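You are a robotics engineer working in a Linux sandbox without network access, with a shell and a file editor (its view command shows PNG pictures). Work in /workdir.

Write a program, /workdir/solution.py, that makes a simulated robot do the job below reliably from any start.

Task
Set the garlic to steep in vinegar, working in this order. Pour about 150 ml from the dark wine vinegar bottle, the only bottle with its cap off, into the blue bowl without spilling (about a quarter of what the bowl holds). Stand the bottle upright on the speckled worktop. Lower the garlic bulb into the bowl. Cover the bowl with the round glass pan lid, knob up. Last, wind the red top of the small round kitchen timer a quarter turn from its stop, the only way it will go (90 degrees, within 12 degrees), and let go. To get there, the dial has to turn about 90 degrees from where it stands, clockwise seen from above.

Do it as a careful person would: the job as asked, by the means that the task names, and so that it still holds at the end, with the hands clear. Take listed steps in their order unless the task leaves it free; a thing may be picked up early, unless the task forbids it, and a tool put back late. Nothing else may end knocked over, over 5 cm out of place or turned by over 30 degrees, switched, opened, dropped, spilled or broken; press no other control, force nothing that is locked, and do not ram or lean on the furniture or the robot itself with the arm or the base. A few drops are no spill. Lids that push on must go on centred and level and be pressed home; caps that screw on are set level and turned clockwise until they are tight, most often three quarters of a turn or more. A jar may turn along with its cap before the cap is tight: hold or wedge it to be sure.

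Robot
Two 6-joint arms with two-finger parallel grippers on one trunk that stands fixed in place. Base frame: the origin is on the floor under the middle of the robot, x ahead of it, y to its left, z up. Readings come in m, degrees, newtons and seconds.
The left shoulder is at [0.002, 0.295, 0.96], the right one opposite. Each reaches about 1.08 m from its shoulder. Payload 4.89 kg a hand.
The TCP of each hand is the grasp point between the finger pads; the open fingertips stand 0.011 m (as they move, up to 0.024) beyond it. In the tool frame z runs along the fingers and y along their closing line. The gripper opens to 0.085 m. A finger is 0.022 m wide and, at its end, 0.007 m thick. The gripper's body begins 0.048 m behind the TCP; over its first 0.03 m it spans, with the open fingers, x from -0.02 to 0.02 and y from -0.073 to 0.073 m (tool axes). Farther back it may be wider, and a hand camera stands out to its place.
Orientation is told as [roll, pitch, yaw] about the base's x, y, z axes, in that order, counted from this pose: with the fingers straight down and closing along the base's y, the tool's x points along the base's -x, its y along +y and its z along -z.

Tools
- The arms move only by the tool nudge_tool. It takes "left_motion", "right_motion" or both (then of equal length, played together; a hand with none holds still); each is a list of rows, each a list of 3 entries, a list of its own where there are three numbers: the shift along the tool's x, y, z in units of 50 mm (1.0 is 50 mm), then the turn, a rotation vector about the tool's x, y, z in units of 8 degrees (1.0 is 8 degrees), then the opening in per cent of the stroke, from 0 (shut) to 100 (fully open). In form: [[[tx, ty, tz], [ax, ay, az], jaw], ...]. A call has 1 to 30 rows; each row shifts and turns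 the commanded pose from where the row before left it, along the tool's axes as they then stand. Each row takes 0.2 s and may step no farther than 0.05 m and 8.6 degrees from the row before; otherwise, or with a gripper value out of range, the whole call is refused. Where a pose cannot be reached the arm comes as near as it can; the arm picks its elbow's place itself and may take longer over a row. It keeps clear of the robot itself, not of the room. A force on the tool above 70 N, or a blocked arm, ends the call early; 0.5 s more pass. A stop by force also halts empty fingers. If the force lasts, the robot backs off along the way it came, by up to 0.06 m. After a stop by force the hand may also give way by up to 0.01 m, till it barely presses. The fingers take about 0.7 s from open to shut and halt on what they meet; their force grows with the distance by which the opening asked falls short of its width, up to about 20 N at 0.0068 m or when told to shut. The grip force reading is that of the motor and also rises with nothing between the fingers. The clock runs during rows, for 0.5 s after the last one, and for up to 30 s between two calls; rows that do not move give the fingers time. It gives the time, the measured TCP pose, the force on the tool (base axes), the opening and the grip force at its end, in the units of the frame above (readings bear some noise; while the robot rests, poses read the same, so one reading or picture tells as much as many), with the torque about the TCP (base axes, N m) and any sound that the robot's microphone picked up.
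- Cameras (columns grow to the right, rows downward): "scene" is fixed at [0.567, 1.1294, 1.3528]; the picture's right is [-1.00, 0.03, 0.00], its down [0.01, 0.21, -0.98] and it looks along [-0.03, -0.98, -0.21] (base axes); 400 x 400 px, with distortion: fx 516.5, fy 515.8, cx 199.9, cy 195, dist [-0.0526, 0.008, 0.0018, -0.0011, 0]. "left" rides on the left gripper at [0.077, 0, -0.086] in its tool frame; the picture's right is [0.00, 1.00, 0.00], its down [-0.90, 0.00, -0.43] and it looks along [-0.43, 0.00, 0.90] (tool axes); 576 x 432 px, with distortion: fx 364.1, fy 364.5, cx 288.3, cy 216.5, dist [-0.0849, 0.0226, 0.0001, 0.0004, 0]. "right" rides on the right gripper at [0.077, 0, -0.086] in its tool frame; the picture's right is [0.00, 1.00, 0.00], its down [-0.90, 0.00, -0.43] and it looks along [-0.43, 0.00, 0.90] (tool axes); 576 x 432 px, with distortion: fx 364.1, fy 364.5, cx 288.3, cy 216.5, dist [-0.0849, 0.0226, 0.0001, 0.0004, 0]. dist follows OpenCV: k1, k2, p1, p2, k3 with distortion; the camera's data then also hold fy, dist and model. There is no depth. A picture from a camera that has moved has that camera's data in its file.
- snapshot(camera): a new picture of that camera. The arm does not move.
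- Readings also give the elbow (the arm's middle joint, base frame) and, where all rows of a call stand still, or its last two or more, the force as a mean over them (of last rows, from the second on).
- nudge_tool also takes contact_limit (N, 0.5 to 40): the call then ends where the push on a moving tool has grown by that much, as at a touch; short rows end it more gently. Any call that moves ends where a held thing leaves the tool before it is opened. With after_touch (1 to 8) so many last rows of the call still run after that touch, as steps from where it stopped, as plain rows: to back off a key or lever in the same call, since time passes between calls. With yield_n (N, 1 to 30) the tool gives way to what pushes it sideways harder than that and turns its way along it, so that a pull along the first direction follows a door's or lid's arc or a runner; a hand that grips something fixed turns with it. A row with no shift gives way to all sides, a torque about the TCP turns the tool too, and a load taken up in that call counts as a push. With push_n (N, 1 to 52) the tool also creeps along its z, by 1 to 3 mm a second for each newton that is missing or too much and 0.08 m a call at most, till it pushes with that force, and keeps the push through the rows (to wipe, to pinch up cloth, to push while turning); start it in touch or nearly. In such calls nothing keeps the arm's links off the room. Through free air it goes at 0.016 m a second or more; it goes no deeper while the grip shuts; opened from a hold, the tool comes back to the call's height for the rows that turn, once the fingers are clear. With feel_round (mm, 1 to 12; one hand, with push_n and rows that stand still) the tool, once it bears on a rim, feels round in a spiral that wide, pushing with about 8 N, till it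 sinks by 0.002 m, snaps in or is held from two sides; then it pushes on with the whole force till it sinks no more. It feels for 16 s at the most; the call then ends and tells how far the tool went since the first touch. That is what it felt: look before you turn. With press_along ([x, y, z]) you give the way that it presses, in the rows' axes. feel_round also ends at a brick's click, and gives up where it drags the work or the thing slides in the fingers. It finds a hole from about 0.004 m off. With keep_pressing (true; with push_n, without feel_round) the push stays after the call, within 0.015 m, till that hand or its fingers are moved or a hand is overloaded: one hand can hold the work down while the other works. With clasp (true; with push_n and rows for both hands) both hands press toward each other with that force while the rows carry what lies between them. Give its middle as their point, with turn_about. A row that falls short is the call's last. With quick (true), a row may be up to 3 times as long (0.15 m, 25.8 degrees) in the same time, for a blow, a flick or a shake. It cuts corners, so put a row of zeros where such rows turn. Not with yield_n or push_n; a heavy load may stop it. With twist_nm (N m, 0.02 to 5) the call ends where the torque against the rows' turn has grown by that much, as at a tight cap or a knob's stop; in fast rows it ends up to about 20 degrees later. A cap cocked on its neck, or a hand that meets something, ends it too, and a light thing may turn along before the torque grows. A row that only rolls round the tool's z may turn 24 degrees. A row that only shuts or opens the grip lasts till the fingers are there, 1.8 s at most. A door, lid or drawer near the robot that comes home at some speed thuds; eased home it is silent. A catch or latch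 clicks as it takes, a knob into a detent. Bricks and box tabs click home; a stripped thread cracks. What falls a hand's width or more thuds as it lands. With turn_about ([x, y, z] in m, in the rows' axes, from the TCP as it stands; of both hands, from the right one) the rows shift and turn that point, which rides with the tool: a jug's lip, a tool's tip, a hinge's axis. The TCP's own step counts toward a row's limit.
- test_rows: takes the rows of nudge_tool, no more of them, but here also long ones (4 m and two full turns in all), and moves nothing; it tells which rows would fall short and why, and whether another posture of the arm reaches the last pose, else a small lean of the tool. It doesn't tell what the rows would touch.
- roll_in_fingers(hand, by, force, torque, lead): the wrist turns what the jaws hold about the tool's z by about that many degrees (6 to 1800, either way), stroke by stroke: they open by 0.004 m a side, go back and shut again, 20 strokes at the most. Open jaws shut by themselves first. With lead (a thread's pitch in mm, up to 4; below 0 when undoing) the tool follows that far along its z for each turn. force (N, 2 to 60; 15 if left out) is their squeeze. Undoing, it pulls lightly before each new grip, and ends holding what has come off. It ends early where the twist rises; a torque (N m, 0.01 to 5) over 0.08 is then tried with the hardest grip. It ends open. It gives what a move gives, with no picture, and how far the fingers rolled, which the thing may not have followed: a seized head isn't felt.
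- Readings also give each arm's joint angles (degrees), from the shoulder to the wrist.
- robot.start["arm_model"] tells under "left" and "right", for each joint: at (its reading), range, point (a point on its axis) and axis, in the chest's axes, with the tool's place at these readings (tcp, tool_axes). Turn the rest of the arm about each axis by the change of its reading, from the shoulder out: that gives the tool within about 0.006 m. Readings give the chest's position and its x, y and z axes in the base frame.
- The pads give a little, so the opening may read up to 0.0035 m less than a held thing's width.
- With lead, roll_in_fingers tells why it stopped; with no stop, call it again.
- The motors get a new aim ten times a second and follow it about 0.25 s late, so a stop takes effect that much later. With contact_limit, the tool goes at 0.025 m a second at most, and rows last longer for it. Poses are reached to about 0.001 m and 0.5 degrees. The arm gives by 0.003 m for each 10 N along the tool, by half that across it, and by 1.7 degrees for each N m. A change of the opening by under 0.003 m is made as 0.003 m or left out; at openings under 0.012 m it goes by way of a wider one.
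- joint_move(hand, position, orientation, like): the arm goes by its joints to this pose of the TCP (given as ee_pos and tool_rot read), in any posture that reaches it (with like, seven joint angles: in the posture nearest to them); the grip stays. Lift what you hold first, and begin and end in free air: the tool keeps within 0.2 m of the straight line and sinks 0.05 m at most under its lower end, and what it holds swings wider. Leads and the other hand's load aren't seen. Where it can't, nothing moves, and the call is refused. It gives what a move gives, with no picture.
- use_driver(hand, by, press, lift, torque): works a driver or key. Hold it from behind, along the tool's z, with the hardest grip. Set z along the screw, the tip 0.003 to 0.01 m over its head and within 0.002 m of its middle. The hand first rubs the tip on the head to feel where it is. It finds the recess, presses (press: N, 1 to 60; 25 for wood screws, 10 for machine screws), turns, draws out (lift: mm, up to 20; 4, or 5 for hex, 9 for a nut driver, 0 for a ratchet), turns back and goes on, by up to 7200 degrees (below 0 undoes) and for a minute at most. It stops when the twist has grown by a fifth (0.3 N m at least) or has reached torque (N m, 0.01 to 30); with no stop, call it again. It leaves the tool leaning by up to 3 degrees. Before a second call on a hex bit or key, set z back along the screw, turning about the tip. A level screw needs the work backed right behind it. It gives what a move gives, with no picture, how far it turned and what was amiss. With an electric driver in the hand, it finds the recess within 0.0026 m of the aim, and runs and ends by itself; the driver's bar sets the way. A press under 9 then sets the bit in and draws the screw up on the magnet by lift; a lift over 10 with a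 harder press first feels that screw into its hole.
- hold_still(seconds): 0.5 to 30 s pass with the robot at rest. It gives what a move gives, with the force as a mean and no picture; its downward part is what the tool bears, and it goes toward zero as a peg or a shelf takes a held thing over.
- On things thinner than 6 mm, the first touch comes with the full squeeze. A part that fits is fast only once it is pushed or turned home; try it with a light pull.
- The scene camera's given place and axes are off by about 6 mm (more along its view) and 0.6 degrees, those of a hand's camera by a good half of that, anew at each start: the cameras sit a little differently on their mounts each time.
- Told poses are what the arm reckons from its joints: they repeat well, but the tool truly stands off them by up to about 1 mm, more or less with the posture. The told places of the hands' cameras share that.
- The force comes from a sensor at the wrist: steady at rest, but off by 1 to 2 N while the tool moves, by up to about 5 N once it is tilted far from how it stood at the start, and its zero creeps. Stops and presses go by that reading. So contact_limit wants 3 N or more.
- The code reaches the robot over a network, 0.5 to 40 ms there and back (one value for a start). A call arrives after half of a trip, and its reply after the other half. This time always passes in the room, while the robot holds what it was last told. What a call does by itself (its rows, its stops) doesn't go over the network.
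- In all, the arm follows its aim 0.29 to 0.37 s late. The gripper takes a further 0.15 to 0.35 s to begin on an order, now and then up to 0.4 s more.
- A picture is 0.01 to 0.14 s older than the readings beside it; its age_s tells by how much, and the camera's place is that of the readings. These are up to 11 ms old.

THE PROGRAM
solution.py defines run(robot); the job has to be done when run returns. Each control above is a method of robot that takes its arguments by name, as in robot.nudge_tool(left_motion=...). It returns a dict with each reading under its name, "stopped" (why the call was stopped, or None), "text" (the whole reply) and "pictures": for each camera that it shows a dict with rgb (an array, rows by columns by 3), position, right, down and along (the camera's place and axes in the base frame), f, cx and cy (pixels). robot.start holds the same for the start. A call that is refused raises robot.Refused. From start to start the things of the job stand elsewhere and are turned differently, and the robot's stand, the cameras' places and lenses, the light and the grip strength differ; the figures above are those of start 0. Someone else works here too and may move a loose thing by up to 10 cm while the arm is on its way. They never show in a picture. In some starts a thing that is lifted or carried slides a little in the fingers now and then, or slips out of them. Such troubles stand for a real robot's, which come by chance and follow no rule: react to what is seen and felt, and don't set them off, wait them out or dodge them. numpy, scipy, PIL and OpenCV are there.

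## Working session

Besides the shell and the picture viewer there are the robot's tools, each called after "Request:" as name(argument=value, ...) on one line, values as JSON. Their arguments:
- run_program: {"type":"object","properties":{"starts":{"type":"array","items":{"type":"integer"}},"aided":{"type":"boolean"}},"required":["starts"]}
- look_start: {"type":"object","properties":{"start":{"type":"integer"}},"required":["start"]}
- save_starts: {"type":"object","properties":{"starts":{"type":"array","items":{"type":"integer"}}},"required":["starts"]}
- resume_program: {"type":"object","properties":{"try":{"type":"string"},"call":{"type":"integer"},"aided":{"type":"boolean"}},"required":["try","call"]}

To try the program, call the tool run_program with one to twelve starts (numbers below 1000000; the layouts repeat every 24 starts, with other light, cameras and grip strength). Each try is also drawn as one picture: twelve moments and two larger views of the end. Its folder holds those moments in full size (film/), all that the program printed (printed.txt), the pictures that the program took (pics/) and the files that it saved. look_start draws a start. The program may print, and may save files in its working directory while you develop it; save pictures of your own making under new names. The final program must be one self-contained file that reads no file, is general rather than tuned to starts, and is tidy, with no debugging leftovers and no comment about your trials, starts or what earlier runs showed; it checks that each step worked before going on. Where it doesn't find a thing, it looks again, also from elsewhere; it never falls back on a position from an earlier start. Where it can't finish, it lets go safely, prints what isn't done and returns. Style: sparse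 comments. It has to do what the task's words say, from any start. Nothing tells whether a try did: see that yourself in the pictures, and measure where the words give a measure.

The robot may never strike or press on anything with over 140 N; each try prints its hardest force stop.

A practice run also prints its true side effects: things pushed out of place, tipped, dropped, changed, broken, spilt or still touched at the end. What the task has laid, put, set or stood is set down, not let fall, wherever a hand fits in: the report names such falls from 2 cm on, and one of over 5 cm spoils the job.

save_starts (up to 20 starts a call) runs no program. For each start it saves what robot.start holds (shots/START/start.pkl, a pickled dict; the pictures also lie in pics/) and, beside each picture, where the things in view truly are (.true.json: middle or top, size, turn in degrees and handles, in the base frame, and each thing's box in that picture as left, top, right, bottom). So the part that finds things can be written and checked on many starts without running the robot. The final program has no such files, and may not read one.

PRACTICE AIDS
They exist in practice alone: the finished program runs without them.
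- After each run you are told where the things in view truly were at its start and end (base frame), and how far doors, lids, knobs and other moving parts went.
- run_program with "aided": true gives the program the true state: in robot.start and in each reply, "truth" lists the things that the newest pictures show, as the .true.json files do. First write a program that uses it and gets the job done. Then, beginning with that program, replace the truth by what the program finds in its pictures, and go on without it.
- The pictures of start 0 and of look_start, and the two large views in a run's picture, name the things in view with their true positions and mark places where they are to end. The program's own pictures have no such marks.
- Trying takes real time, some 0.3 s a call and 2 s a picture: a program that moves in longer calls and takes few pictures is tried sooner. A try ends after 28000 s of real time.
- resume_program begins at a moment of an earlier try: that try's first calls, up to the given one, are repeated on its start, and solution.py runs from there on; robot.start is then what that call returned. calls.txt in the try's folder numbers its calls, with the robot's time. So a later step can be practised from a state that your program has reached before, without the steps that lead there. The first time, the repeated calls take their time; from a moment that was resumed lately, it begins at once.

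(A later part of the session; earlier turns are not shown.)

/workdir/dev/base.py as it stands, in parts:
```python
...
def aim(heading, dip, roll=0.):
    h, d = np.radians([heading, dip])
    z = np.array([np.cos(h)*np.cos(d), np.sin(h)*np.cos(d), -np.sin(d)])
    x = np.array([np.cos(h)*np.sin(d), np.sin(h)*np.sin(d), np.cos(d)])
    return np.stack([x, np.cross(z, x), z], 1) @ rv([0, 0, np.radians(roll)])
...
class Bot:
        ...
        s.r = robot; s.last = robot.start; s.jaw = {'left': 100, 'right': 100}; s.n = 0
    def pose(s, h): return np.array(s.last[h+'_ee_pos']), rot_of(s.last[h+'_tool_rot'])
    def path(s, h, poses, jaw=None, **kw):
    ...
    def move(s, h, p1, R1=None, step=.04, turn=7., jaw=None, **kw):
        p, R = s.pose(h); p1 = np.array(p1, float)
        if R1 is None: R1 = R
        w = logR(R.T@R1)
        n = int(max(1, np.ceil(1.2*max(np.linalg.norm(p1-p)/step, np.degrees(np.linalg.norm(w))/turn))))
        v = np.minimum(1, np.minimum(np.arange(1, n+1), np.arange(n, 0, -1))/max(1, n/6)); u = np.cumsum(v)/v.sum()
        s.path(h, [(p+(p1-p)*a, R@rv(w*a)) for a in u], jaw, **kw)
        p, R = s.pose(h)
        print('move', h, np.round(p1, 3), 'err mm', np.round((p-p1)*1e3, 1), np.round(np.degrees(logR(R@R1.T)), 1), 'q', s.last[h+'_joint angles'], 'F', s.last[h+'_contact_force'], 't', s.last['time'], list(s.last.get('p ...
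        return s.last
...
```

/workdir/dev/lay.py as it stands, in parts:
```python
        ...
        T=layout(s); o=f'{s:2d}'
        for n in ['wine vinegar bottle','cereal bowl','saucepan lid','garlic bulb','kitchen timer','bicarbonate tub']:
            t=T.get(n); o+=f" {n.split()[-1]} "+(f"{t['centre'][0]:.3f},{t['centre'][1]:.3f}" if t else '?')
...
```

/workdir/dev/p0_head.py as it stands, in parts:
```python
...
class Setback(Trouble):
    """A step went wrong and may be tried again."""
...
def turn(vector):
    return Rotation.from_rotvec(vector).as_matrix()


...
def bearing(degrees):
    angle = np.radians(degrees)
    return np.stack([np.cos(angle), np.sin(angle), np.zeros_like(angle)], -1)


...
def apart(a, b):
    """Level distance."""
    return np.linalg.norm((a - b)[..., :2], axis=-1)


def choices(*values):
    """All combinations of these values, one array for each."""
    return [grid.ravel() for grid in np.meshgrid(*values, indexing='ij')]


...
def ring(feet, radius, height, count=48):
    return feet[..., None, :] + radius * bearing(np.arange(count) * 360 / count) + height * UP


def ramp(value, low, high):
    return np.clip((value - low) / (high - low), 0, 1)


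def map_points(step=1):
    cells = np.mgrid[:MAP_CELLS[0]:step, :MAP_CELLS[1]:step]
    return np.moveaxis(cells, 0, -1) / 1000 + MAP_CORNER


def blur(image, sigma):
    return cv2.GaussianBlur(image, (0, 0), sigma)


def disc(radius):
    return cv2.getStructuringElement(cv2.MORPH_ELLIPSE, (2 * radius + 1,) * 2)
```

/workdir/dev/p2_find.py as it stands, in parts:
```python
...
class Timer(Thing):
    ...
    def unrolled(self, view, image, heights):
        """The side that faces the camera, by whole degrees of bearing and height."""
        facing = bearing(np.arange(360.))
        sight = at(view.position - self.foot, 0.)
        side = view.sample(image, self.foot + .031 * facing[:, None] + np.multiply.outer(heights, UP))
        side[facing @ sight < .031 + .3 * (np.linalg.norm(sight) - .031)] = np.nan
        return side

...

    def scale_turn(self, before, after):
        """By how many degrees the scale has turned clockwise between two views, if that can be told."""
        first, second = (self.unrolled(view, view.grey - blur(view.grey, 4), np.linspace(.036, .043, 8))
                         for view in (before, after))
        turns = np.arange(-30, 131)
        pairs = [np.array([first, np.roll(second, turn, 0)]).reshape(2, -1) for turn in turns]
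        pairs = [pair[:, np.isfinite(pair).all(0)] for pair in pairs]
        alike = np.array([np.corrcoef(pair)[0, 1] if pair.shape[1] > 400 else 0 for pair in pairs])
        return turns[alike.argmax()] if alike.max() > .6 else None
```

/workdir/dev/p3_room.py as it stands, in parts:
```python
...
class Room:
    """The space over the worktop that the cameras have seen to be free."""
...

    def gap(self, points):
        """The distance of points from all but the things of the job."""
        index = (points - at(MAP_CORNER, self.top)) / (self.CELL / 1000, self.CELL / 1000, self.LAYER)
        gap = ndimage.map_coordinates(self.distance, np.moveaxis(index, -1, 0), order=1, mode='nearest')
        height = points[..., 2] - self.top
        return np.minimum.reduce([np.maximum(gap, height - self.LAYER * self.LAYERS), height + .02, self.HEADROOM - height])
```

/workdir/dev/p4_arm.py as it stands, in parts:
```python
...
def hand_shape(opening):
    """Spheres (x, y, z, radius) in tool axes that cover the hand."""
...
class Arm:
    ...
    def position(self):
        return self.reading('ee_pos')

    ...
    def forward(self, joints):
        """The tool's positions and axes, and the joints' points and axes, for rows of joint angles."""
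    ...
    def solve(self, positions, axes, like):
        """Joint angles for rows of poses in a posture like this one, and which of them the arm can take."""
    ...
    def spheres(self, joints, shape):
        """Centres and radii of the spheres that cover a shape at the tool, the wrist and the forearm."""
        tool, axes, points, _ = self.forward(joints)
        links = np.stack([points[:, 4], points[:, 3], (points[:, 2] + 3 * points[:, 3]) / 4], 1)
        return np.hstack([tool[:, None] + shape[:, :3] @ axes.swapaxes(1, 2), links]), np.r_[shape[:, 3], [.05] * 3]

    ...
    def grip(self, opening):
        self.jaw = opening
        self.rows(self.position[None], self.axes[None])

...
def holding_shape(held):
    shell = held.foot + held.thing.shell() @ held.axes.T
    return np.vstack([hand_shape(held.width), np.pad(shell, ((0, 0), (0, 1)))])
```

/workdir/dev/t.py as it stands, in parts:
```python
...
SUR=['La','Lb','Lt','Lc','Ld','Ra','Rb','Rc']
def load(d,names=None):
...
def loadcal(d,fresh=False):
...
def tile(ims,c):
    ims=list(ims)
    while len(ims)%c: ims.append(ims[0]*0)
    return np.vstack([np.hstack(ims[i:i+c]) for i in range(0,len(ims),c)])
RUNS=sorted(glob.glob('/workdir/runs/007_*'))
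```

View /workdir/dev/m.png

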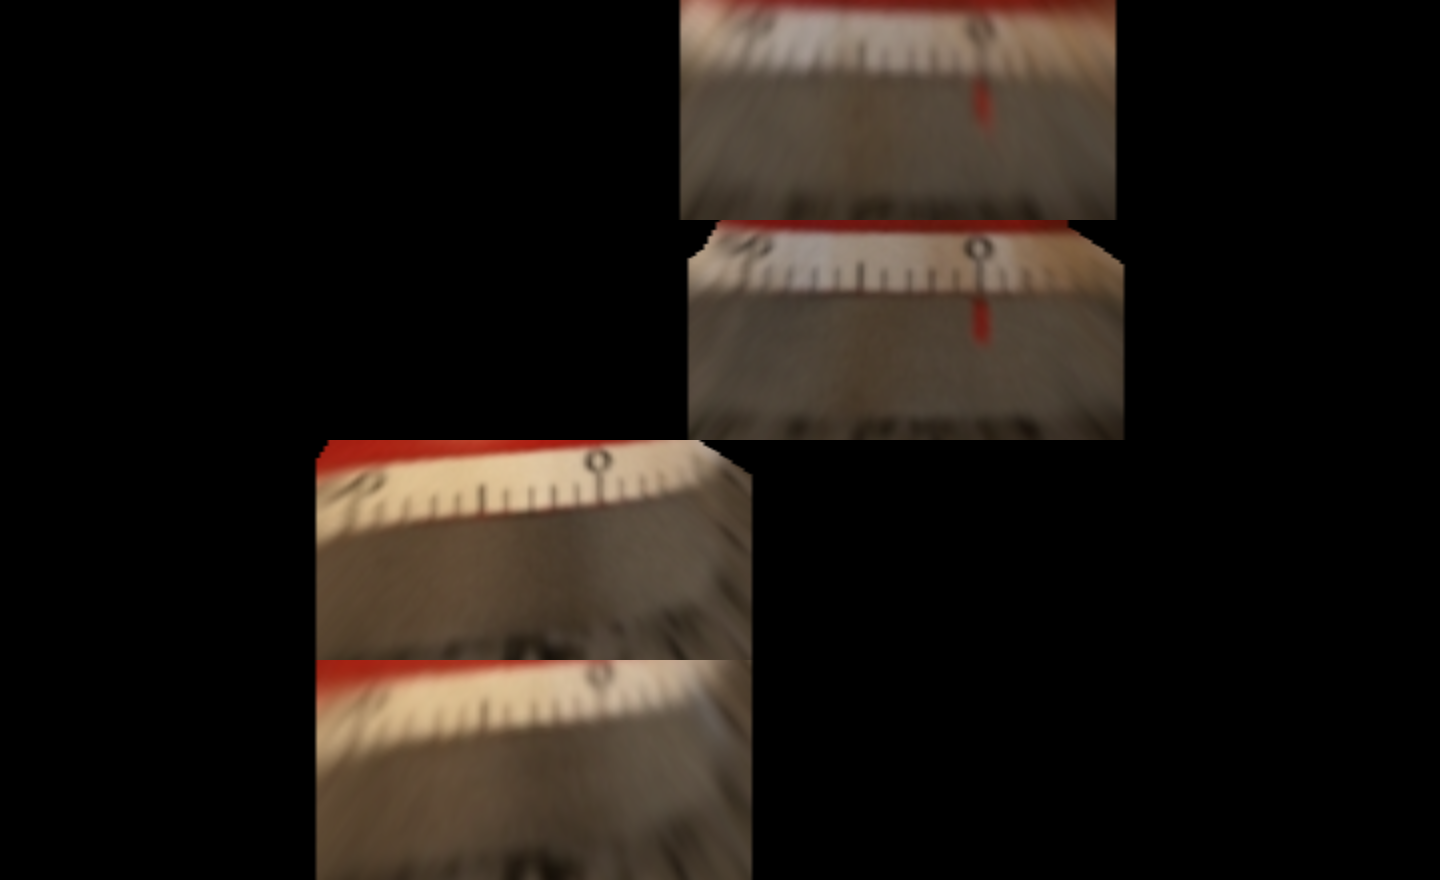

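```bash
cd /workdir/dev; python3 - <<'E'
s=open('p2_find.py').read()
a=s.index('    def scale_turn(')
s=s[:a]+'''    def slip(self, before, after):
        """By how many degrees the scale has stayed behind the hand between two views from its grip."""
        first, second = (self.unrolled(before, view.grey - blur(view.grey, 4), np.linspace(.036, .045, 10))
                         for view in (before, after))
        slips = np.arange(-10, 61)
        pairs = [np.array([np.roll(first, slip, 0), second]).reshape(2, -1) for slip in slips]
        pairs = [pair[:, np.isfinite(pair).all(0)] for pair in pairs]
        alike = np.array([np.corrcoef(pair)[0, 1] if pair.shape[1] > 300 else 0 for pair in pairs])
        return slips[alike.argmax()] if alike.max() > max(.6, alike[slips == 0] + .1) else 0
'''
open('p2_find.py','w').write(s)
E
cat > p5_plan.py <<'E'


# Planning

Reaches = collections.namedtuple('Reaches', 'positions axes ways joints gaps')
Reach = collections.namedtuple('Reach', 'position axes way joints gap')
ROOMY = .02


def shortfall(gap):
    return (np.maximum(ROOMY - gap, 0) / ROOMY) ** 2


def best_reach(reaches, dislike=0.):
    best = np.argmin(shortfall(reaches.gaps) + dislike)
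    if reaches.gaps[best] < -.012:
        raise Setback('there is no room for the hand')
    return Reach(*(values[best] for values in reaches))


class Planner:
    """Chooses poses and paths that keep clear of the room, the things and the other arm."""

    def __init__(self, room, things, arms):
        self.room, self.things, self.arms = room, things, arms

    def gaps(self, arm, joints, shape, ignore=()):
        """The least clearance at each set of joint angles."""
        centres, radii = arm.spheres(joints.reshape(-1, 6), shape)
        gap = self.room.gap(centres)
        for thing in self.things:
            if thing not in ignore and not (arm.held and arm.held.thing is thing):
                gap = np.minimum(gap, thing.gap(centres))
        gap = (gap - radii).min(1)
        other, = (each for each in self.arms if each is not arm)
        (others,), other_radii = other.spheres(other.joints[None], np.array([[0, 0, -.06, .08], [0, 0, -.2, .05]]))
        for centre, radius in zip(others, other_radii):
            gap = np.minimum(gap, (np.linalg.norm(centres - centre, axis=-1) - radii).min(1) - radius)
        return gap.reshape(joints.shape[:-1])

    def sweeps(self, arm, positions, axes, shape, like, ignore=()):
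        """Joint angles along short paths (path, pose, ...) and each path's least clearance."""
        joints, able = arm.solve(positions.reshape(-1, 3), axes.reshape(-1, 3, 3), like)
        joints = joints.reshape(len(positions), -1, 6)
        able = able.reshape(len(positions), -1).all(1) & (abs(np.diff(joints, axis=1)) < 60).all((1, 2))
        gaps = np.full(len(positions), -1.)
        if able.any():
            gaps[able] = self.gaps(arm, joints[able], shape, ignore).min(1)
        return joints, gaps

    def reaches(self, arm, positions, axes, ways, shape, like, ignore=()):
        """Straight moves that end at these poses; a way leads from the pose back to where its move begins."""
        ways = np.broadcast_to(ways, positions.shape)
        line = positions[:, None] + ways[:, None] * np.array([1, .7, .45, .25, .1, 0])[:, None]
        joints, gaps = self.sweeps(arm, line, np.repeat(axes[:, None], 6, 1), shape, like, ignore)
        return Reaches(positions, axes, ways, joints, gaps)

    def route(self, arm, goal):
        """Poses that lead to these joint angles by a short way with room to spare."""
        start = arm.solve(arm.position[None], arm.axes[None], arm.joints)[0][0]
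        stages = start + np.outer([0, 0, .5, 1, 1], goal - start)
        places, axes = arm.forward(stages)[:2]
        detours = np.vstack([np.zeros(3), ring(np.zeros(3), .05, 0, 8), ring(np.zeros(3), .11, 0, 8)])
        heights, detour = choices(self.room.top + np.array([0, .15, .2, .25, .29, .33]), range(len(detours)))
        corners = np.tile(places, (len(heights), 1, 1))
        corners[:, 2, :2] = (places[0, :2] + places[4, :2]) / 2 + detours[detour, :2]
        corners[:, 1:4, 2] = np.maximum(corners[:, 1:4, 2], heights[:, None])
        joints, able = arm.solve(corners.reshape(-1, 3), np.tile(axes, (len(heights), 1, 1)),
                                 np.tile(stages, (len(heights), 1)))
        joints, able = joints.reshape(-1, 5, 6), able.reshape(-1, 5)[:, 1:4].all(1)
        joints = np.concatenate([[start + np.outer(np.linspace(0, 1, 5), goal - start)],
                                 joints[able & (abs(joints - stages) < 90).all((1, 2))]])
        marks = np.r_[np.linspace(0, 1, 5)[:-1], np.linspace(1, 3, 27)[:-1], np.linspace(3, 4, 5)]
        weights = np.array([np.interp(marks, range(5), unit) for unit in np.eye(5)]).T
        paths = weights @ joints
        tool = arm.forward(paths.reshape(-1, 6))[0].reshape(len(paths), -1, 3)
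        steps = np.linalg.norm(np.diff(tool, axis=1), axis=2)
        gaps = self.gaps(arm, paths, arm.shape())
        travel = steps + abs(np.diff(paths[..., 5], axis=1)) / 600
        cost = (travel * 25 * shortfall(gaps[:, 1:] - .008) + steps).sum(1)
        best = cost.argmin()
        DBG('route', arm.side, len(paths), 'gap', gaps[best].min().round(4), 'ends', gaps[best][[0, -1]].round(4), 'len', steps[best].sum().round(2), 'zmax', tool[best, :, 2].max().round(3))
        if gaps[best].min() < min(gaps[best, 0], gaps[best, -1], 0) - .02:
            raise Setback(f'there is no free way for the {arm.side} hand')
        return arm.forward(paths[best, 1:])[:2]

    def vantage(self, arm, target, views):
        """Joint angles from which the camera has a new view of a place; the hand keeps its tilt."""
        yaw, distance, side = choices(np.radians(np.arange(-60, 61, 15)), (.27, .32, .37, .42), (-.06, 0, .06))
        axes = turn(np.outer(yaw, UP)) @ arm.axes
        eyes = target - distance[:, None] * (axes @ CAMERA_SIGHT) + side[:, None] * axes[..., 1] - .03 * axes[..., 0]
        positions = eyes - axes @ CAMERA_PLACE
        joints, gaps = self.sweeps(arm, positions[:, None], axes[:, None], arm.shape(), arm.joints)
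        sight = eyes[:, None] + (target + .03 * UP - eyes)[:, None] * np.linspace(0, 1, 20)[:, None]
        cost = 4 * shortfall(gaps - .01) + 3 * (self.room.gap(sight) < 0).mean(1) + distance + .1 * abs(yaw)
        cost += abs(joints[:, 0, 5] - arm.joints[5]) > 120
        for view in views:
            cost += ramp(np.linalg.norm(eyes - view.position, axis=1), .14, 0)
        if gaps[cost.argmin()] < 0:
            raise Setback('there is no place to look from')
        return joints[cost.argmin(), 0]

    def bottle_grips(self, arm, bottle):
        heading = np.arange(-70., 11, 5)
        axes = aim(heading, 20, 0)
        positions = bottle.foot + .096 * UP - .002 * bearing(heading)
        reaches = self.reaches(arm, positions, axes, -.11 * axes[..., 2], hand_shape(STROKE), FLIPPED_WRIST, [bottle])
        return best_reach(reaches, abs(heading + 25) / 400)

    def pour_poses(self, arm, bowl, heading, lift, aside, tilts):
        """Tool poses that tip the held bottle to the right of the heading, with its lip over the bowl."""
        tilts = np.asarray(tilts, float)
        ahead, spout = bearing(heading), bearing(heading - 90)
        upright = arm.held.axes.T
        upright = turn(UP * (np.radians(heading) - np.arctan2(upright[1, 2], upright[0, 2]))) @ upright
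        tipping = turn(np.outer(np.radians(tilts), ahead))
        axes = tipping @ upright
        lips = axes @ arm.held.foot + tipping @ (arm.held.thing.heights[-1] * UP + .012 * spout)
        shape = arm.shape()
        lowest = (axes[:, 2] @ shape[:, :3].T - shape[:, 3]).min(1)
        early = ramp(tilts, 50, 0)
        positions = bowl.foot + aside * ahead - np.outer(.015 + .12 * early, spout) - lips
        return at(positions, bowl.foot[2] + bowl.heights[-1] + lift + .02 * early - lowest), axes

    def pour(self, arm, bowl):
        """The poses by tilt of the best way to pour, and the joint angles at which it begins."""
        heading, lift, aside = choices(np.arange(-55., -4, 5), (-.01, 0, .01, .025, .04, .06), (0, -.012))
        tilts = np.arange(0, 101, 10)
        poses = [self.pour_poses(arm, bowl, *option, tilts) for option in zip(heading, lift, aside)]
        joints, gaps = self.sweeps(arm, *map(np.array, zip(*poses)), arm.shape(), FLIPPED_WRIST)
        best = np.argmin(shortfall(gaps) + 8 * lift + 8 * abs(aside) + abs(heading + 25) / 400)
        DBG('pour plan', heading[best], lift[best], aside[best], 'gap', gaps[best].round(4), joints[best, [0, 8]].round(0))
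        if gaps[best] < -.012:
            raise Setback('there is no room to pour')
        return functools.partial(self.pour_poses, arm, bowl, heading[best], lift[best], aside[best]), joints[best, 0]

    def watch(self, arm, bowl):
        """Joint angles from which the camera looks into the bowl while the other hand pours."""
        back, right = choices((.09, .11, .13), (.07, .05))
        positions = bowl.foot + np.column_stack([-back, -right, np.full(len(back), .295)])
        axes = np.tile(aim(15, 90), (len(back), 1, 1))
        joints, gaps = self.sweeps(arm, positions[:, None], axes[:, None], arm.shape(), UPRIGHT_WRIST)
        return joints[np.argmin(shortfall(gaps) + back - right), 0]

    def garlic_reaches(self, arm, foot, dips, distance, ignore):
        heading, dip, roll = choices(np.arange(-90, 61, 10), dips, np.arange(0, 360, 10))
        axes = aim(heading, dip, roll)
        level = abs(axes[:, 2, 1]) < .2
        axes = axes[level]
        positions = foot + .022 * UP - .009 * axes[..., 2]
        reaches = self.reaches(arm, positions, axes, -distance * axes[..., 2], hand_shape(GARLIC_OPENING), UPRIGHT_WRIST, ignore)
        return reaches, abs(dip[level] - 75) / 300 + abs(reaches.joints[:, 0, 5]) / 2000 + abs(axes[:, 2, 1]) / 2

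    def garlic_grips(self, arm, garlic, ignore=()):
        return self.garlic_reaches(arm, garlic.foot, (45, 52, 60, 68, 76, 84), .12, [garlic, *ignore])

    def garlic_drops(self, arm, garlic, bowl, ignore=()):
        return self.garlic_reaches(arm, bowl.foot + .008 * UP, (70, 77, 84), .125, [garlic, bowl, *ignore])

    def lid_reaches(self, arm, lid, foot, dip, lift, ignore):
        axes = aim(np.arange(-120., 91, 10), dip)
        held = Held(lid, -axes[0].T @ (.052 * UP - .008 * axes[0, :, 2]), axes[0].T, LID_OPENING)
        ways = lift * UP if lift else -.11 * axes[..., 2]
        shape = holding_shape(held) if lift else hand_shape(LID_OPENING)
        reaches = self.reaches(arm, foot - axes @ held.foot, axes, ways, shape, UPRIGHT_WRIST, [lid, *ignore])
        return reaches, abs(reaches.joints[:, 0, 5]) / 2000

    def lid_dip(self, arm, lid, bowl, ignore=()):
        """The steepest hand that can both take the lid and put it on the bowl."""
        def cost(dip):
            take = self.lid_reaches(arm, lid, lid.foot, dip, 0, [bowl, *ignore])[0]
            put = self.lid_reaches(arm, lid, bowl.foot + bowl.heights[-1] * UP, dip, .04, [bowl, *ignore])[0]
            return shortfall(take.gaps.max()) + shortfall(put.gaps.max()) - dip / 200
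        return min((80, 72, 64), key=cost)

    def carries(self, arm, foot, lift, like, ignore=()):
        """Moves that lower the held thing, level, onto a place; the hand may point any way."""
        yaw = np.radians(np.arange(-180, 180, 10))
        axes = turn(np.outer(yaw, UP)) @ arm.held.axes.T
        reaches = self.reaches(arm, foot - axes @ arm.held.foot, axes, lift * UP, arm.shape(), like, ignore)
        return reaches, abs(reaches.joints[:, 0] - arm.joints).max(1) / 1000

    def bottle_stand(self, arm, bottle, bowl, garlic, lid, home):
        """Where to stand the bottle: on bare worktop and out of the way of the later steps."""
        places = self.room.bare_places(max(bottle.radii))
        shell = places[:, None] + bottle.shell()
        gap = self.room.gap(shell)
        for thing in self.things:
            if thing is not bottle:
                gap = np.minimum(gap, thing.gap(shell))
        usable = (gap.min(1) > .003) & (apart(places, home) < .35)
        places, cost = places[usable], shortfall(gap.min(1)[usable]) + .3 * apart(places[usable], home)
        rim = bowl.foot + bowl.heights[-1] * UP
        dip = self.lid_dip(arm, lid, bowl, [bottle])
        later = [(*self.garlic_grips(arm, garlic), GARLIC_OPENING), (*self.garlic_drops(arm, garlic, bowl), GARLIC_OPENING),
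                 (*self.lid_reaches(arm, lid, lid.foot, dip, 0, []), LID_OPENING),
                 (*self.lid_reaches(arm, lid, rim, dip, .04, [bowl]), LID_OPENING)]
        for reaches, dislike, opening in later:
            good = np.argsort(shortfall(reaches.gaps) + dislike)[:120]
            centres, radii = arm.spheres(reaches.joints[good].reshape(-1, 6), hand_shape(opening))
            for index, place in enumerate(places):
                gaps = (bottle.gap(centres, place) - radii).reshape(len(good), -1).min(1)
                cost[index] += 2 * (shortfall(np.minimum(gaps, reaches.gaps[good])) + .3 * shortfall(gaps) + dislike[good]).min()
        passing = apart(places[:, None], np.linspace(lid.foot, rim, 12)) - max(lid.radii) - max(bottle.radii)
        cost += shortfall(passing[:, 0]) + shortfall(passing[:, -1]) + .3 * ramp(passing.min(1), ROOMY, 0)
        options = []
        for index in np.argsort(cost)[:25]:
            reaches, dislike = self.carries(arm, places[index], .04, FLIPPED_WRIST)
            leaving = self.reaches(arm, reaches.positions, reaches.axes, -.11 * reaches.axes[..., 2], hand_shape(STROKE), FLIPPED_WRIST)
            reaches = reaches._replace(gaps=np.minimum(reaches.gaps, leaving.gaps))
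            options.append((cost[index] + (shortfall(reaches.gaps) + dislike).min(), index, reaches, dislike))
        if not options:
            raise Setback('there is no bare place for the bottle')
        DBG('stand', len(places), places[min(options)[1]], 'cost', round(min(options)[0], 2), 'best before reach', cost.min().round(2))
        return best_reach(*min(options)[2:])

    def timer_grips(self, arm, timer, angle):
        """A grip on the dial from which the hand can turn it by this angle."""
        heading = np.arange(-60., 151, 10)
        axes = aim(heading, 90)
        positions = np.tile(timer.foot + .061 * UP, (len(axes), 1))
        shape = hand_shape(TIMER_OPENING)
        reaches = self.reaches(arm, positions, axes, .08 * UP, shape, UPRIGHT_WRIST, [timer])
        turning = np.stack([aim(heading - angle * part, 90) for part in np.linspace(0, 1, 7)], 1)
        gaps = self.sweeps(arm, np.repeat(positions[:, None], 7, 1), turning, shape, UPRIGHT_WRIST, [timer])[1]
        return best_reach(reaches._replace(gaps=np.minimum(reaches.gaps, gaps)), abs(heading - angle / 2) / 300)
E
python3 - <<'E'
s=open('/workdir/dev/p5_plan.py').read()
s=s.replace("ROOMY = .02\n","ROOMY = .02\nGARLIC_OPENING, LID_OPENING, TIMER_OPENING = .066, .062, .076\n")
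open('/workdir/dev/p5_plan.py','w').write(s)
s=open('/workdir/dev/p3_room.py').read()
s=s.replace('''    def gap(self, points):''','''    def bare_places(self, radius):
        """Places where a round foot stands wholly on bare worktop."""
        foot = disc(int(radius * 1000) + 6).astype(np.float32)
        bare = cv2.filter2D(self.bare.astype(np.float32), -1, foot / foot.sum()) > .85
        within = cv2.erode(self.worktop.astype(np.uint8), foot.astype(np.uint8)) > 0
        within &= np.roll(within, 30, 0)
        return at(map_points(12)[(bare & within)[::12, ::12]], self.top)

    def gap(self, points):''')
open('/workdir/dev/p3_room.py','w').write(s)
s=open('/workdir/dev/t.py').read().replace("ns={}","ns={'DBG':print}"); open('/workdir/dev/t.py','w').write(s)
E
cat > c13.py <<'E'
from t import *
NM={Bottle:'wine vinegar bottle',Bowl:'cereal bowl',Garlic:'garlic bulb',Lid:'saucepan lid',Timer:'dial'}
def desc(r):
    z=r.axes[:,2]; return f"hd {np.degrees(np.arctan2(z[1],z[0])):.0f} dip {np.degrees(np.arcsin(-z[2])):.0f} gap {r.gap:.4f} q {r.joints[-1].round(0)}"
def put(arm,q):
    p,A=arm.forward(q[None])[:2]; s=arm.side
    arm.readings.update({s+'_ee_pos':p[0],s+'_tool_rot':Rotation.from_matrix(A[0]@TOOL_DOWN).as_euler('xyz',degrees=True),s+'_joint angles':np.insert(q,2,0)})
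def goto(arm,p,A,like): put(arm,arm.solve(np.array([p]),A[None],like)[0][0])
for d in RUNS:
    V,T,top,m,bare=loadcal(d); th=[]; t0=time.time(); print('==',d)
    for C in NM: c=C(); c.foot=at(T[NM[C]]['centre'],top); th.append(c)
    bottle,bowl,garlic,lid,timer=th
    class R: start=pickle.load(open(f'/workdir/shots/{d.split("start")[1]}/start.pkl','rb'))
    rd=dict(R.start); L,Rr=Arm(R,rd,'left'),Arm(R,rd,'right')
    P=Planner(Room([V[n] for n in SUR],top,th),th,(L,Rr))
    goto(L,[.55,.25,1.26],aim(-25,25,0),FLIPPED_WRIST); put(Rr,P.watch(Rr,bowl))
    def hold(arm,thing,r,w): put(arm,r.joints[-1]); arm.held=Held(thing,r.axes.T@(thing.foot-r.position),r.axes.T,w)
    r=P.bottle_grips(L,bottle); print('bottle',desc(r)); P.route(L,r.joints[0]); hold(L,bottle,r,.077); goto(L,r.position+.03*UP,r.axes,FLIPPED_WRIST)
    f,q=P.pour(L,bowl); P.route(L,q); put(L,q); goto(Rr,[.4,-.4,1.3],aim(0,90),UPRIGHT_WRIST)
    r=P.bottle_stand(L,bottle,bowl,garlic,lid,bottle.foot); print('stand',desc(r)); P.route(L,r.joints[0]); bottle.foot=r.position+r.axes@L.held.foot; L.held=None
    goto(L,[.48,.3,1.28],aim(0,90),UPRIGHT_WRIST); L.jaw=GARLIC_OPENING
    r=best_reach(*P.garlic_grips(L,garlic)); print('garlic',desc(r)); P.route(L,r.joints[0]); hold(L,garlic,r,.052); put(L,r.joints[0])
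    r=best_reach(*P.garlic_drops(L,garlic,bowl)); print('drop',desc(r)); P.route(L,r.joints[0]); put(L,r.joints[0]); L.held=None; garlic.foot=bowl.foot
    dip=P.lid_dip(L,lid,bowl); r=best_reach(*P.lid_reaches(L,lid,lid.foot,dip,0,[])); print('lid',desc(r)); P.route(L,r.joints[0]); hold(L,lid,r,.04); goto(L,r.position+.03*UP,r.axes,UPRIGHT_WRIST)
    r=best_reach(*P.carries(L,bowl.foot+.068*UP,.04,UPRIGHT_WRIST,[bowl,garlic])); print('cover',desc(r)); P.route(L,r.joints[0])
    print(time.time()-t0)
E
python3 c13.py 2>&1 | cut -c1-170
```

```text
== /workdir/runs/007_start10
bottle hd -15 dip 20 gap 0.0203 q [ 16.  41.  58. -11. -91.   0.]
route left 103 gap 0.0738 ends [0.0753 0.0738] len 0.32 zmax 1.26
pour plan -10.0 -0.01 0.0 gap 0.0171 [[  36.   30.   66.  -17. -114.    9.]
 [  41.   34.   75.   14. -140.  -77.]]
route left 78 gap 0.001 ends [0.001  0.0345] len 0.32 zmax 1.118
stand 42 [0.82   0.048  0.9441] cost 3.57 best before reach 3.56
stand hd -5 dip 20 gap 0.0200 q [  21.   40.   60.  -11. -105.    6.]
route left 78 gap 0.0262 ends [0.0345 0.0266] len 0.28 zmax 1.145
garlic hd -20 dip 76 gap 0.0304 q [ 24.  36.  72. 122.  91.   4.]
route left 103 gap -0.0259 ends [-0.0259  0.0677] len 0.43 zmax 1.28
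drop hd -40 dip 77 gap 0.0385 q [ 38.  45.  55. 113.  89.  -2.]
route left 62 gap 0.0575 ends [0.0698 0.0615] len 0.2 zmax 1.105
lid hd -30 dip 80 gap 0.0592 q [ 27.  17.  94. 121.  89.  -3.]
route left 68 gap 0.0723 ends [0.0723 0.0947] len 0.22 zmax 1.12
cover hd -70 dip 80 gap -0.0066 q [ 36.  47.  36.  92.  84. -33.]
route left 35 gap -0.0054 ends [ 0.05   -0.0054] len 0.3 zmax 1.112
6.266297340393066
== /workdir/runs/007_start12
bottle hd -25 dip 20 gap 0.0573 q [ 13.  16.  97.   2. -79.  -4.]
route left 103 gap 0.0738 ends [0.0754 0.0738] len 0.22 zmax 1.26
pour plan -25.0 -0.01 0.0 gap 0.0186 [[  27.   16.   85.   -9.  -92.    1.]
 [  34.   20.   97.   23. -118.  -79.]]
route left 103 gap 0.0083 ends [0.0083 0.0356] len 0.21 zmax 1.144
stand 79 [ 0.64   -0.012   0.9441] cost 2.73 best before reach 2.71
stand hd -35 dip 20 gap 0.0200 q [ 22.  20.  91.   1. -78.  -5.]
route left 103 gap 0.0235 ends [0.0356 0.0235] len 0.04 zmax 1.118
garlic hd -60 dip 68 gap 0.0024 q [ 15.  36.  74. 126.  75. -33.]
route left 103 gap -0.0259 ends [-0.0259  0.04  ] len 0.42 zmax 1.28
drop hd -40 dip 77 gap 0.0359 q [ 38.  30.  79. 122.  89.  -2.]
route left 98 gap 0.0242 ends [0.0389 0.0588] len 0.53 zmax 1.196
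lid hd -30 dip 80 gap 0.0592 q [ 27.   9. 105. 123.  90.  -3.]
route left 103 gap 0.0595 ends [0.0694 0.0947] len 0.18 zmax 1.116
cover hd 20 dip 80 gap 0.0087 q [41. 33. 59. 97. 99. 61.]
route left 85 gap 0.0103 ends [0.0103 0.0172] len 0.36 zmax 1.15
5.467795133590698
== /workdir/runs/007_start15
bottle hd -25 dip 20 gap 0.0215 q [  7.  41.  59. -11. -73.  -7.]
route left 103 gap 0.0658 ends [0.0752 0.0658] len 0.31 zmax 1.26
pour plan -25.0 -0.01 0.0 gap 0.0227 [[  22.   27.   70.  -13.  -87.   -1.]
 [  28.   29.   84.   19. -113.  -79.]]
route left 80 gap -0.0031 ends [0.003  0.0356] len 0.24 zmax 1.118
stand 92 [0.856 0.048 0.944] cost 1.28 best before reach 1.22
stand hd -15 dip 20 gap 0.0159 q [ 17.  42.  56. -12. -92.   1.]
route left 65 gap 0.0171 ends [0.0356 0.0171] len 0.16 zmax 1.118
garlic hd -0 dip 76 gap 0.0171 q [ 14.  37.  70. 121.  93.  14.]
route left 103 gap -0.026 ends [-0.026   0.0502] len 0.4 zmax 1.28
drop hd -30 dip 77 gap 0.0385 q [ 34.  40.  63. 116.  91.   4.]
route left 77 gap 0.0509 ends [0.0509 0.0615] len 0.27 zmax 1.105
lid hd -20 dip 80 gap 0.0592 q [ 23.  15.  96. 122.  91.   3.]
route left 85 gap 0.0723 ends [0.0723 0.0947] len 0.21 zmax 1.118
cover hd -10 dip 80 gap 0.0055 q [35. 42. 46. 97. 94. 25.]
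route left 52 gap 0.013 ends [0.05  0.013] len 0.28 zmax 1.112
6.459128379821777
== /workdir/runs/007_start18
bottle hd -25 dip 20 gap 0.0205 q [  8.  26.  83.  -2. -74.  -6.]
route left 103 gap 0.0738 ends [0.0753 0.0738] len 0.24 zmax 1.26
pour plan -45.0 -0.01 0.0 gap 0.0189 [[ 24.  13.  89. -10. -70.  -8.]
 [ 31.  14. 105.  25. -95. -80.]]
route left 103 gap 0.0028 ends [0.0028 0.0356] len 0.26 zmax 1.118
stand 129 [0.748  0.084  0.9441] cost 0.06 best before reach 0.05
stand hd -25 dip 20 gap 0.0200 q [ 12.  26.  83.  -2. -78.  -5.]
route left 103 gap 0.0215 ends [0.0356 0.0215] len 0.22 zmax 1.118
garlic hd -30 dip 76 gap 0.0231 q [ 34.  35.  73. 122.  91.   4.]
route left 103 gap -0.0259 ends [-0.0259  0.0652] len 0.48 zmax 1.28
drop hd -40 dip 77 gap 0.0385 q [ 43.  24.  89. 126.  91.   3.]
route left 99 gap 0.0539 ends [0.0663 0.0615] len 0.16 zmax 1.105
lid hd -20 dip 80 gap 0.0592 q [ 25.   7. 107. 124.  91.   5.]
route left 103 gap 0.0723 ends [0.0723 0.0947] len 0.21 zmax 1.113
cover hd -50 dip 80 gap 0.0321 q [ 43.  22.  77. 109.  89.  -7.]
route left 103 gap 0.0317 ends [0.05   0.0427] len 0.3 zmax 1.112
7.246721506118774
== /workdir/runs/007_start3
bottle hd -15 dip 20 gap 0.0209 q [ 12.  31.  74.  -4. -87.  -1.]
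route left 103 gap 0.0738 ends [0.0756 0.0738] len 0.26 zmax 1.26
pour plan -50.0 -0.01 0.0 gap 0.0147 [[ 21.  17.  84. -12. -63. -11.]
 [ 27.  16. 102.  24. -87. -81.]]
route left 101 gap 0.0028 ends [0.0028 0.0345] len 0.34 zmax 1.118
stand 170 [ 0.64   -0.108   0.9443] cost 0.79 best before reach 0.77
stand hd -45 dip 20 gap 0.0200 q [ 27.  28.  79.  -3. -73.  -6.]
route left 102 gap 0.0264 ends [0.0345 0.0264] len 0.08 zmax 1.118
garlic hd -30 dip 45 gap 0.0103 q [ 17.  33.  95. 172.  81.  -9.]
route left 103 gap -0.0257 ends [-0.0257  0.0569] len 0.42 zmax 1.28
drop hd -40 dip 77 gap 0.0385 q [ 42.  25.  88. 125.  91.   2.]
route left 103 gap 0.0332 ends [0.0581 0.0546] len 0.3 zmax 1.105
lid hd -30 dip 80 gap 0.0592 q [ 27.   9. 105. 123.  90.  -3.]
route left 103 gap 0.0723 ends [0.0723 0.0947] len 0.18 zmax 1.113
cover hd -50 dip 80 gap 0.0310 q [ 42.  23.  76. 108.  89.  -8.]
route left 103 gap 0.0229 ends [0.0274 0.031 ] len 0.33 zmax 1.146
6.3098719120025635
== /workdir/runs/007_start5
bottle hd -25 dip 20 gap 0.0519 q [  9.  20.  91.   0. -75.  -6.]
route left 103 gap 0.0738 ends [0.0769 0.0738] len 0.21 zmax 1.26
pour plan -25.0 -0.01 0.0 gap 0.0227 [[  27.   16.   85.   -9.  -92.    1.]
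 [  34.   20.   97.   23. -118.  -79.]]
route left 103 gap 0.004 ends [0.004  0.0356] len 0.19 zmax 1.12
stand 87 [0.628  0.     0.9458] cost 2.99 best before reach 2.99
stand hd -25 dip 20 gap 0.0198 q [ 26.  18.  93.   2. -91.   0.]
route left 103 gap 0.0351 ends [0.0356 0.0351] len 0.04 zmax 1.12
garlic hd -20 dip 76 gap 0.0030 q [  20.   38.   68.  120.   90. -130.]
route left 103 gap -0.0242 ends [-0.0242  0.0113] len 0.46 zmax 1.28
drop hd -40 dip 77 gap 0.0385 q [ 38.  30.  79. 122.  90.  -2.]
route left 94 gap 0.0167 ends [0.0167 0.0555] len 0.5 zmax 1.202
lid hd -30 dip 80 gap 0.0592 q [ 27.   5. 108. 124.  90.  -3.]
route left 103 gap 0.0582 ends [0.0696 0.0947] len 0.2 zmax 1.12
cover hd -80 dip 80 gap 0.0075 q [ 36.  30.  64. 101.  83. -44.]
route left 86 gap 0.0145 ends [0.0309 0.0145] len 0.36 zmax 1.116
6.327254772186279
```

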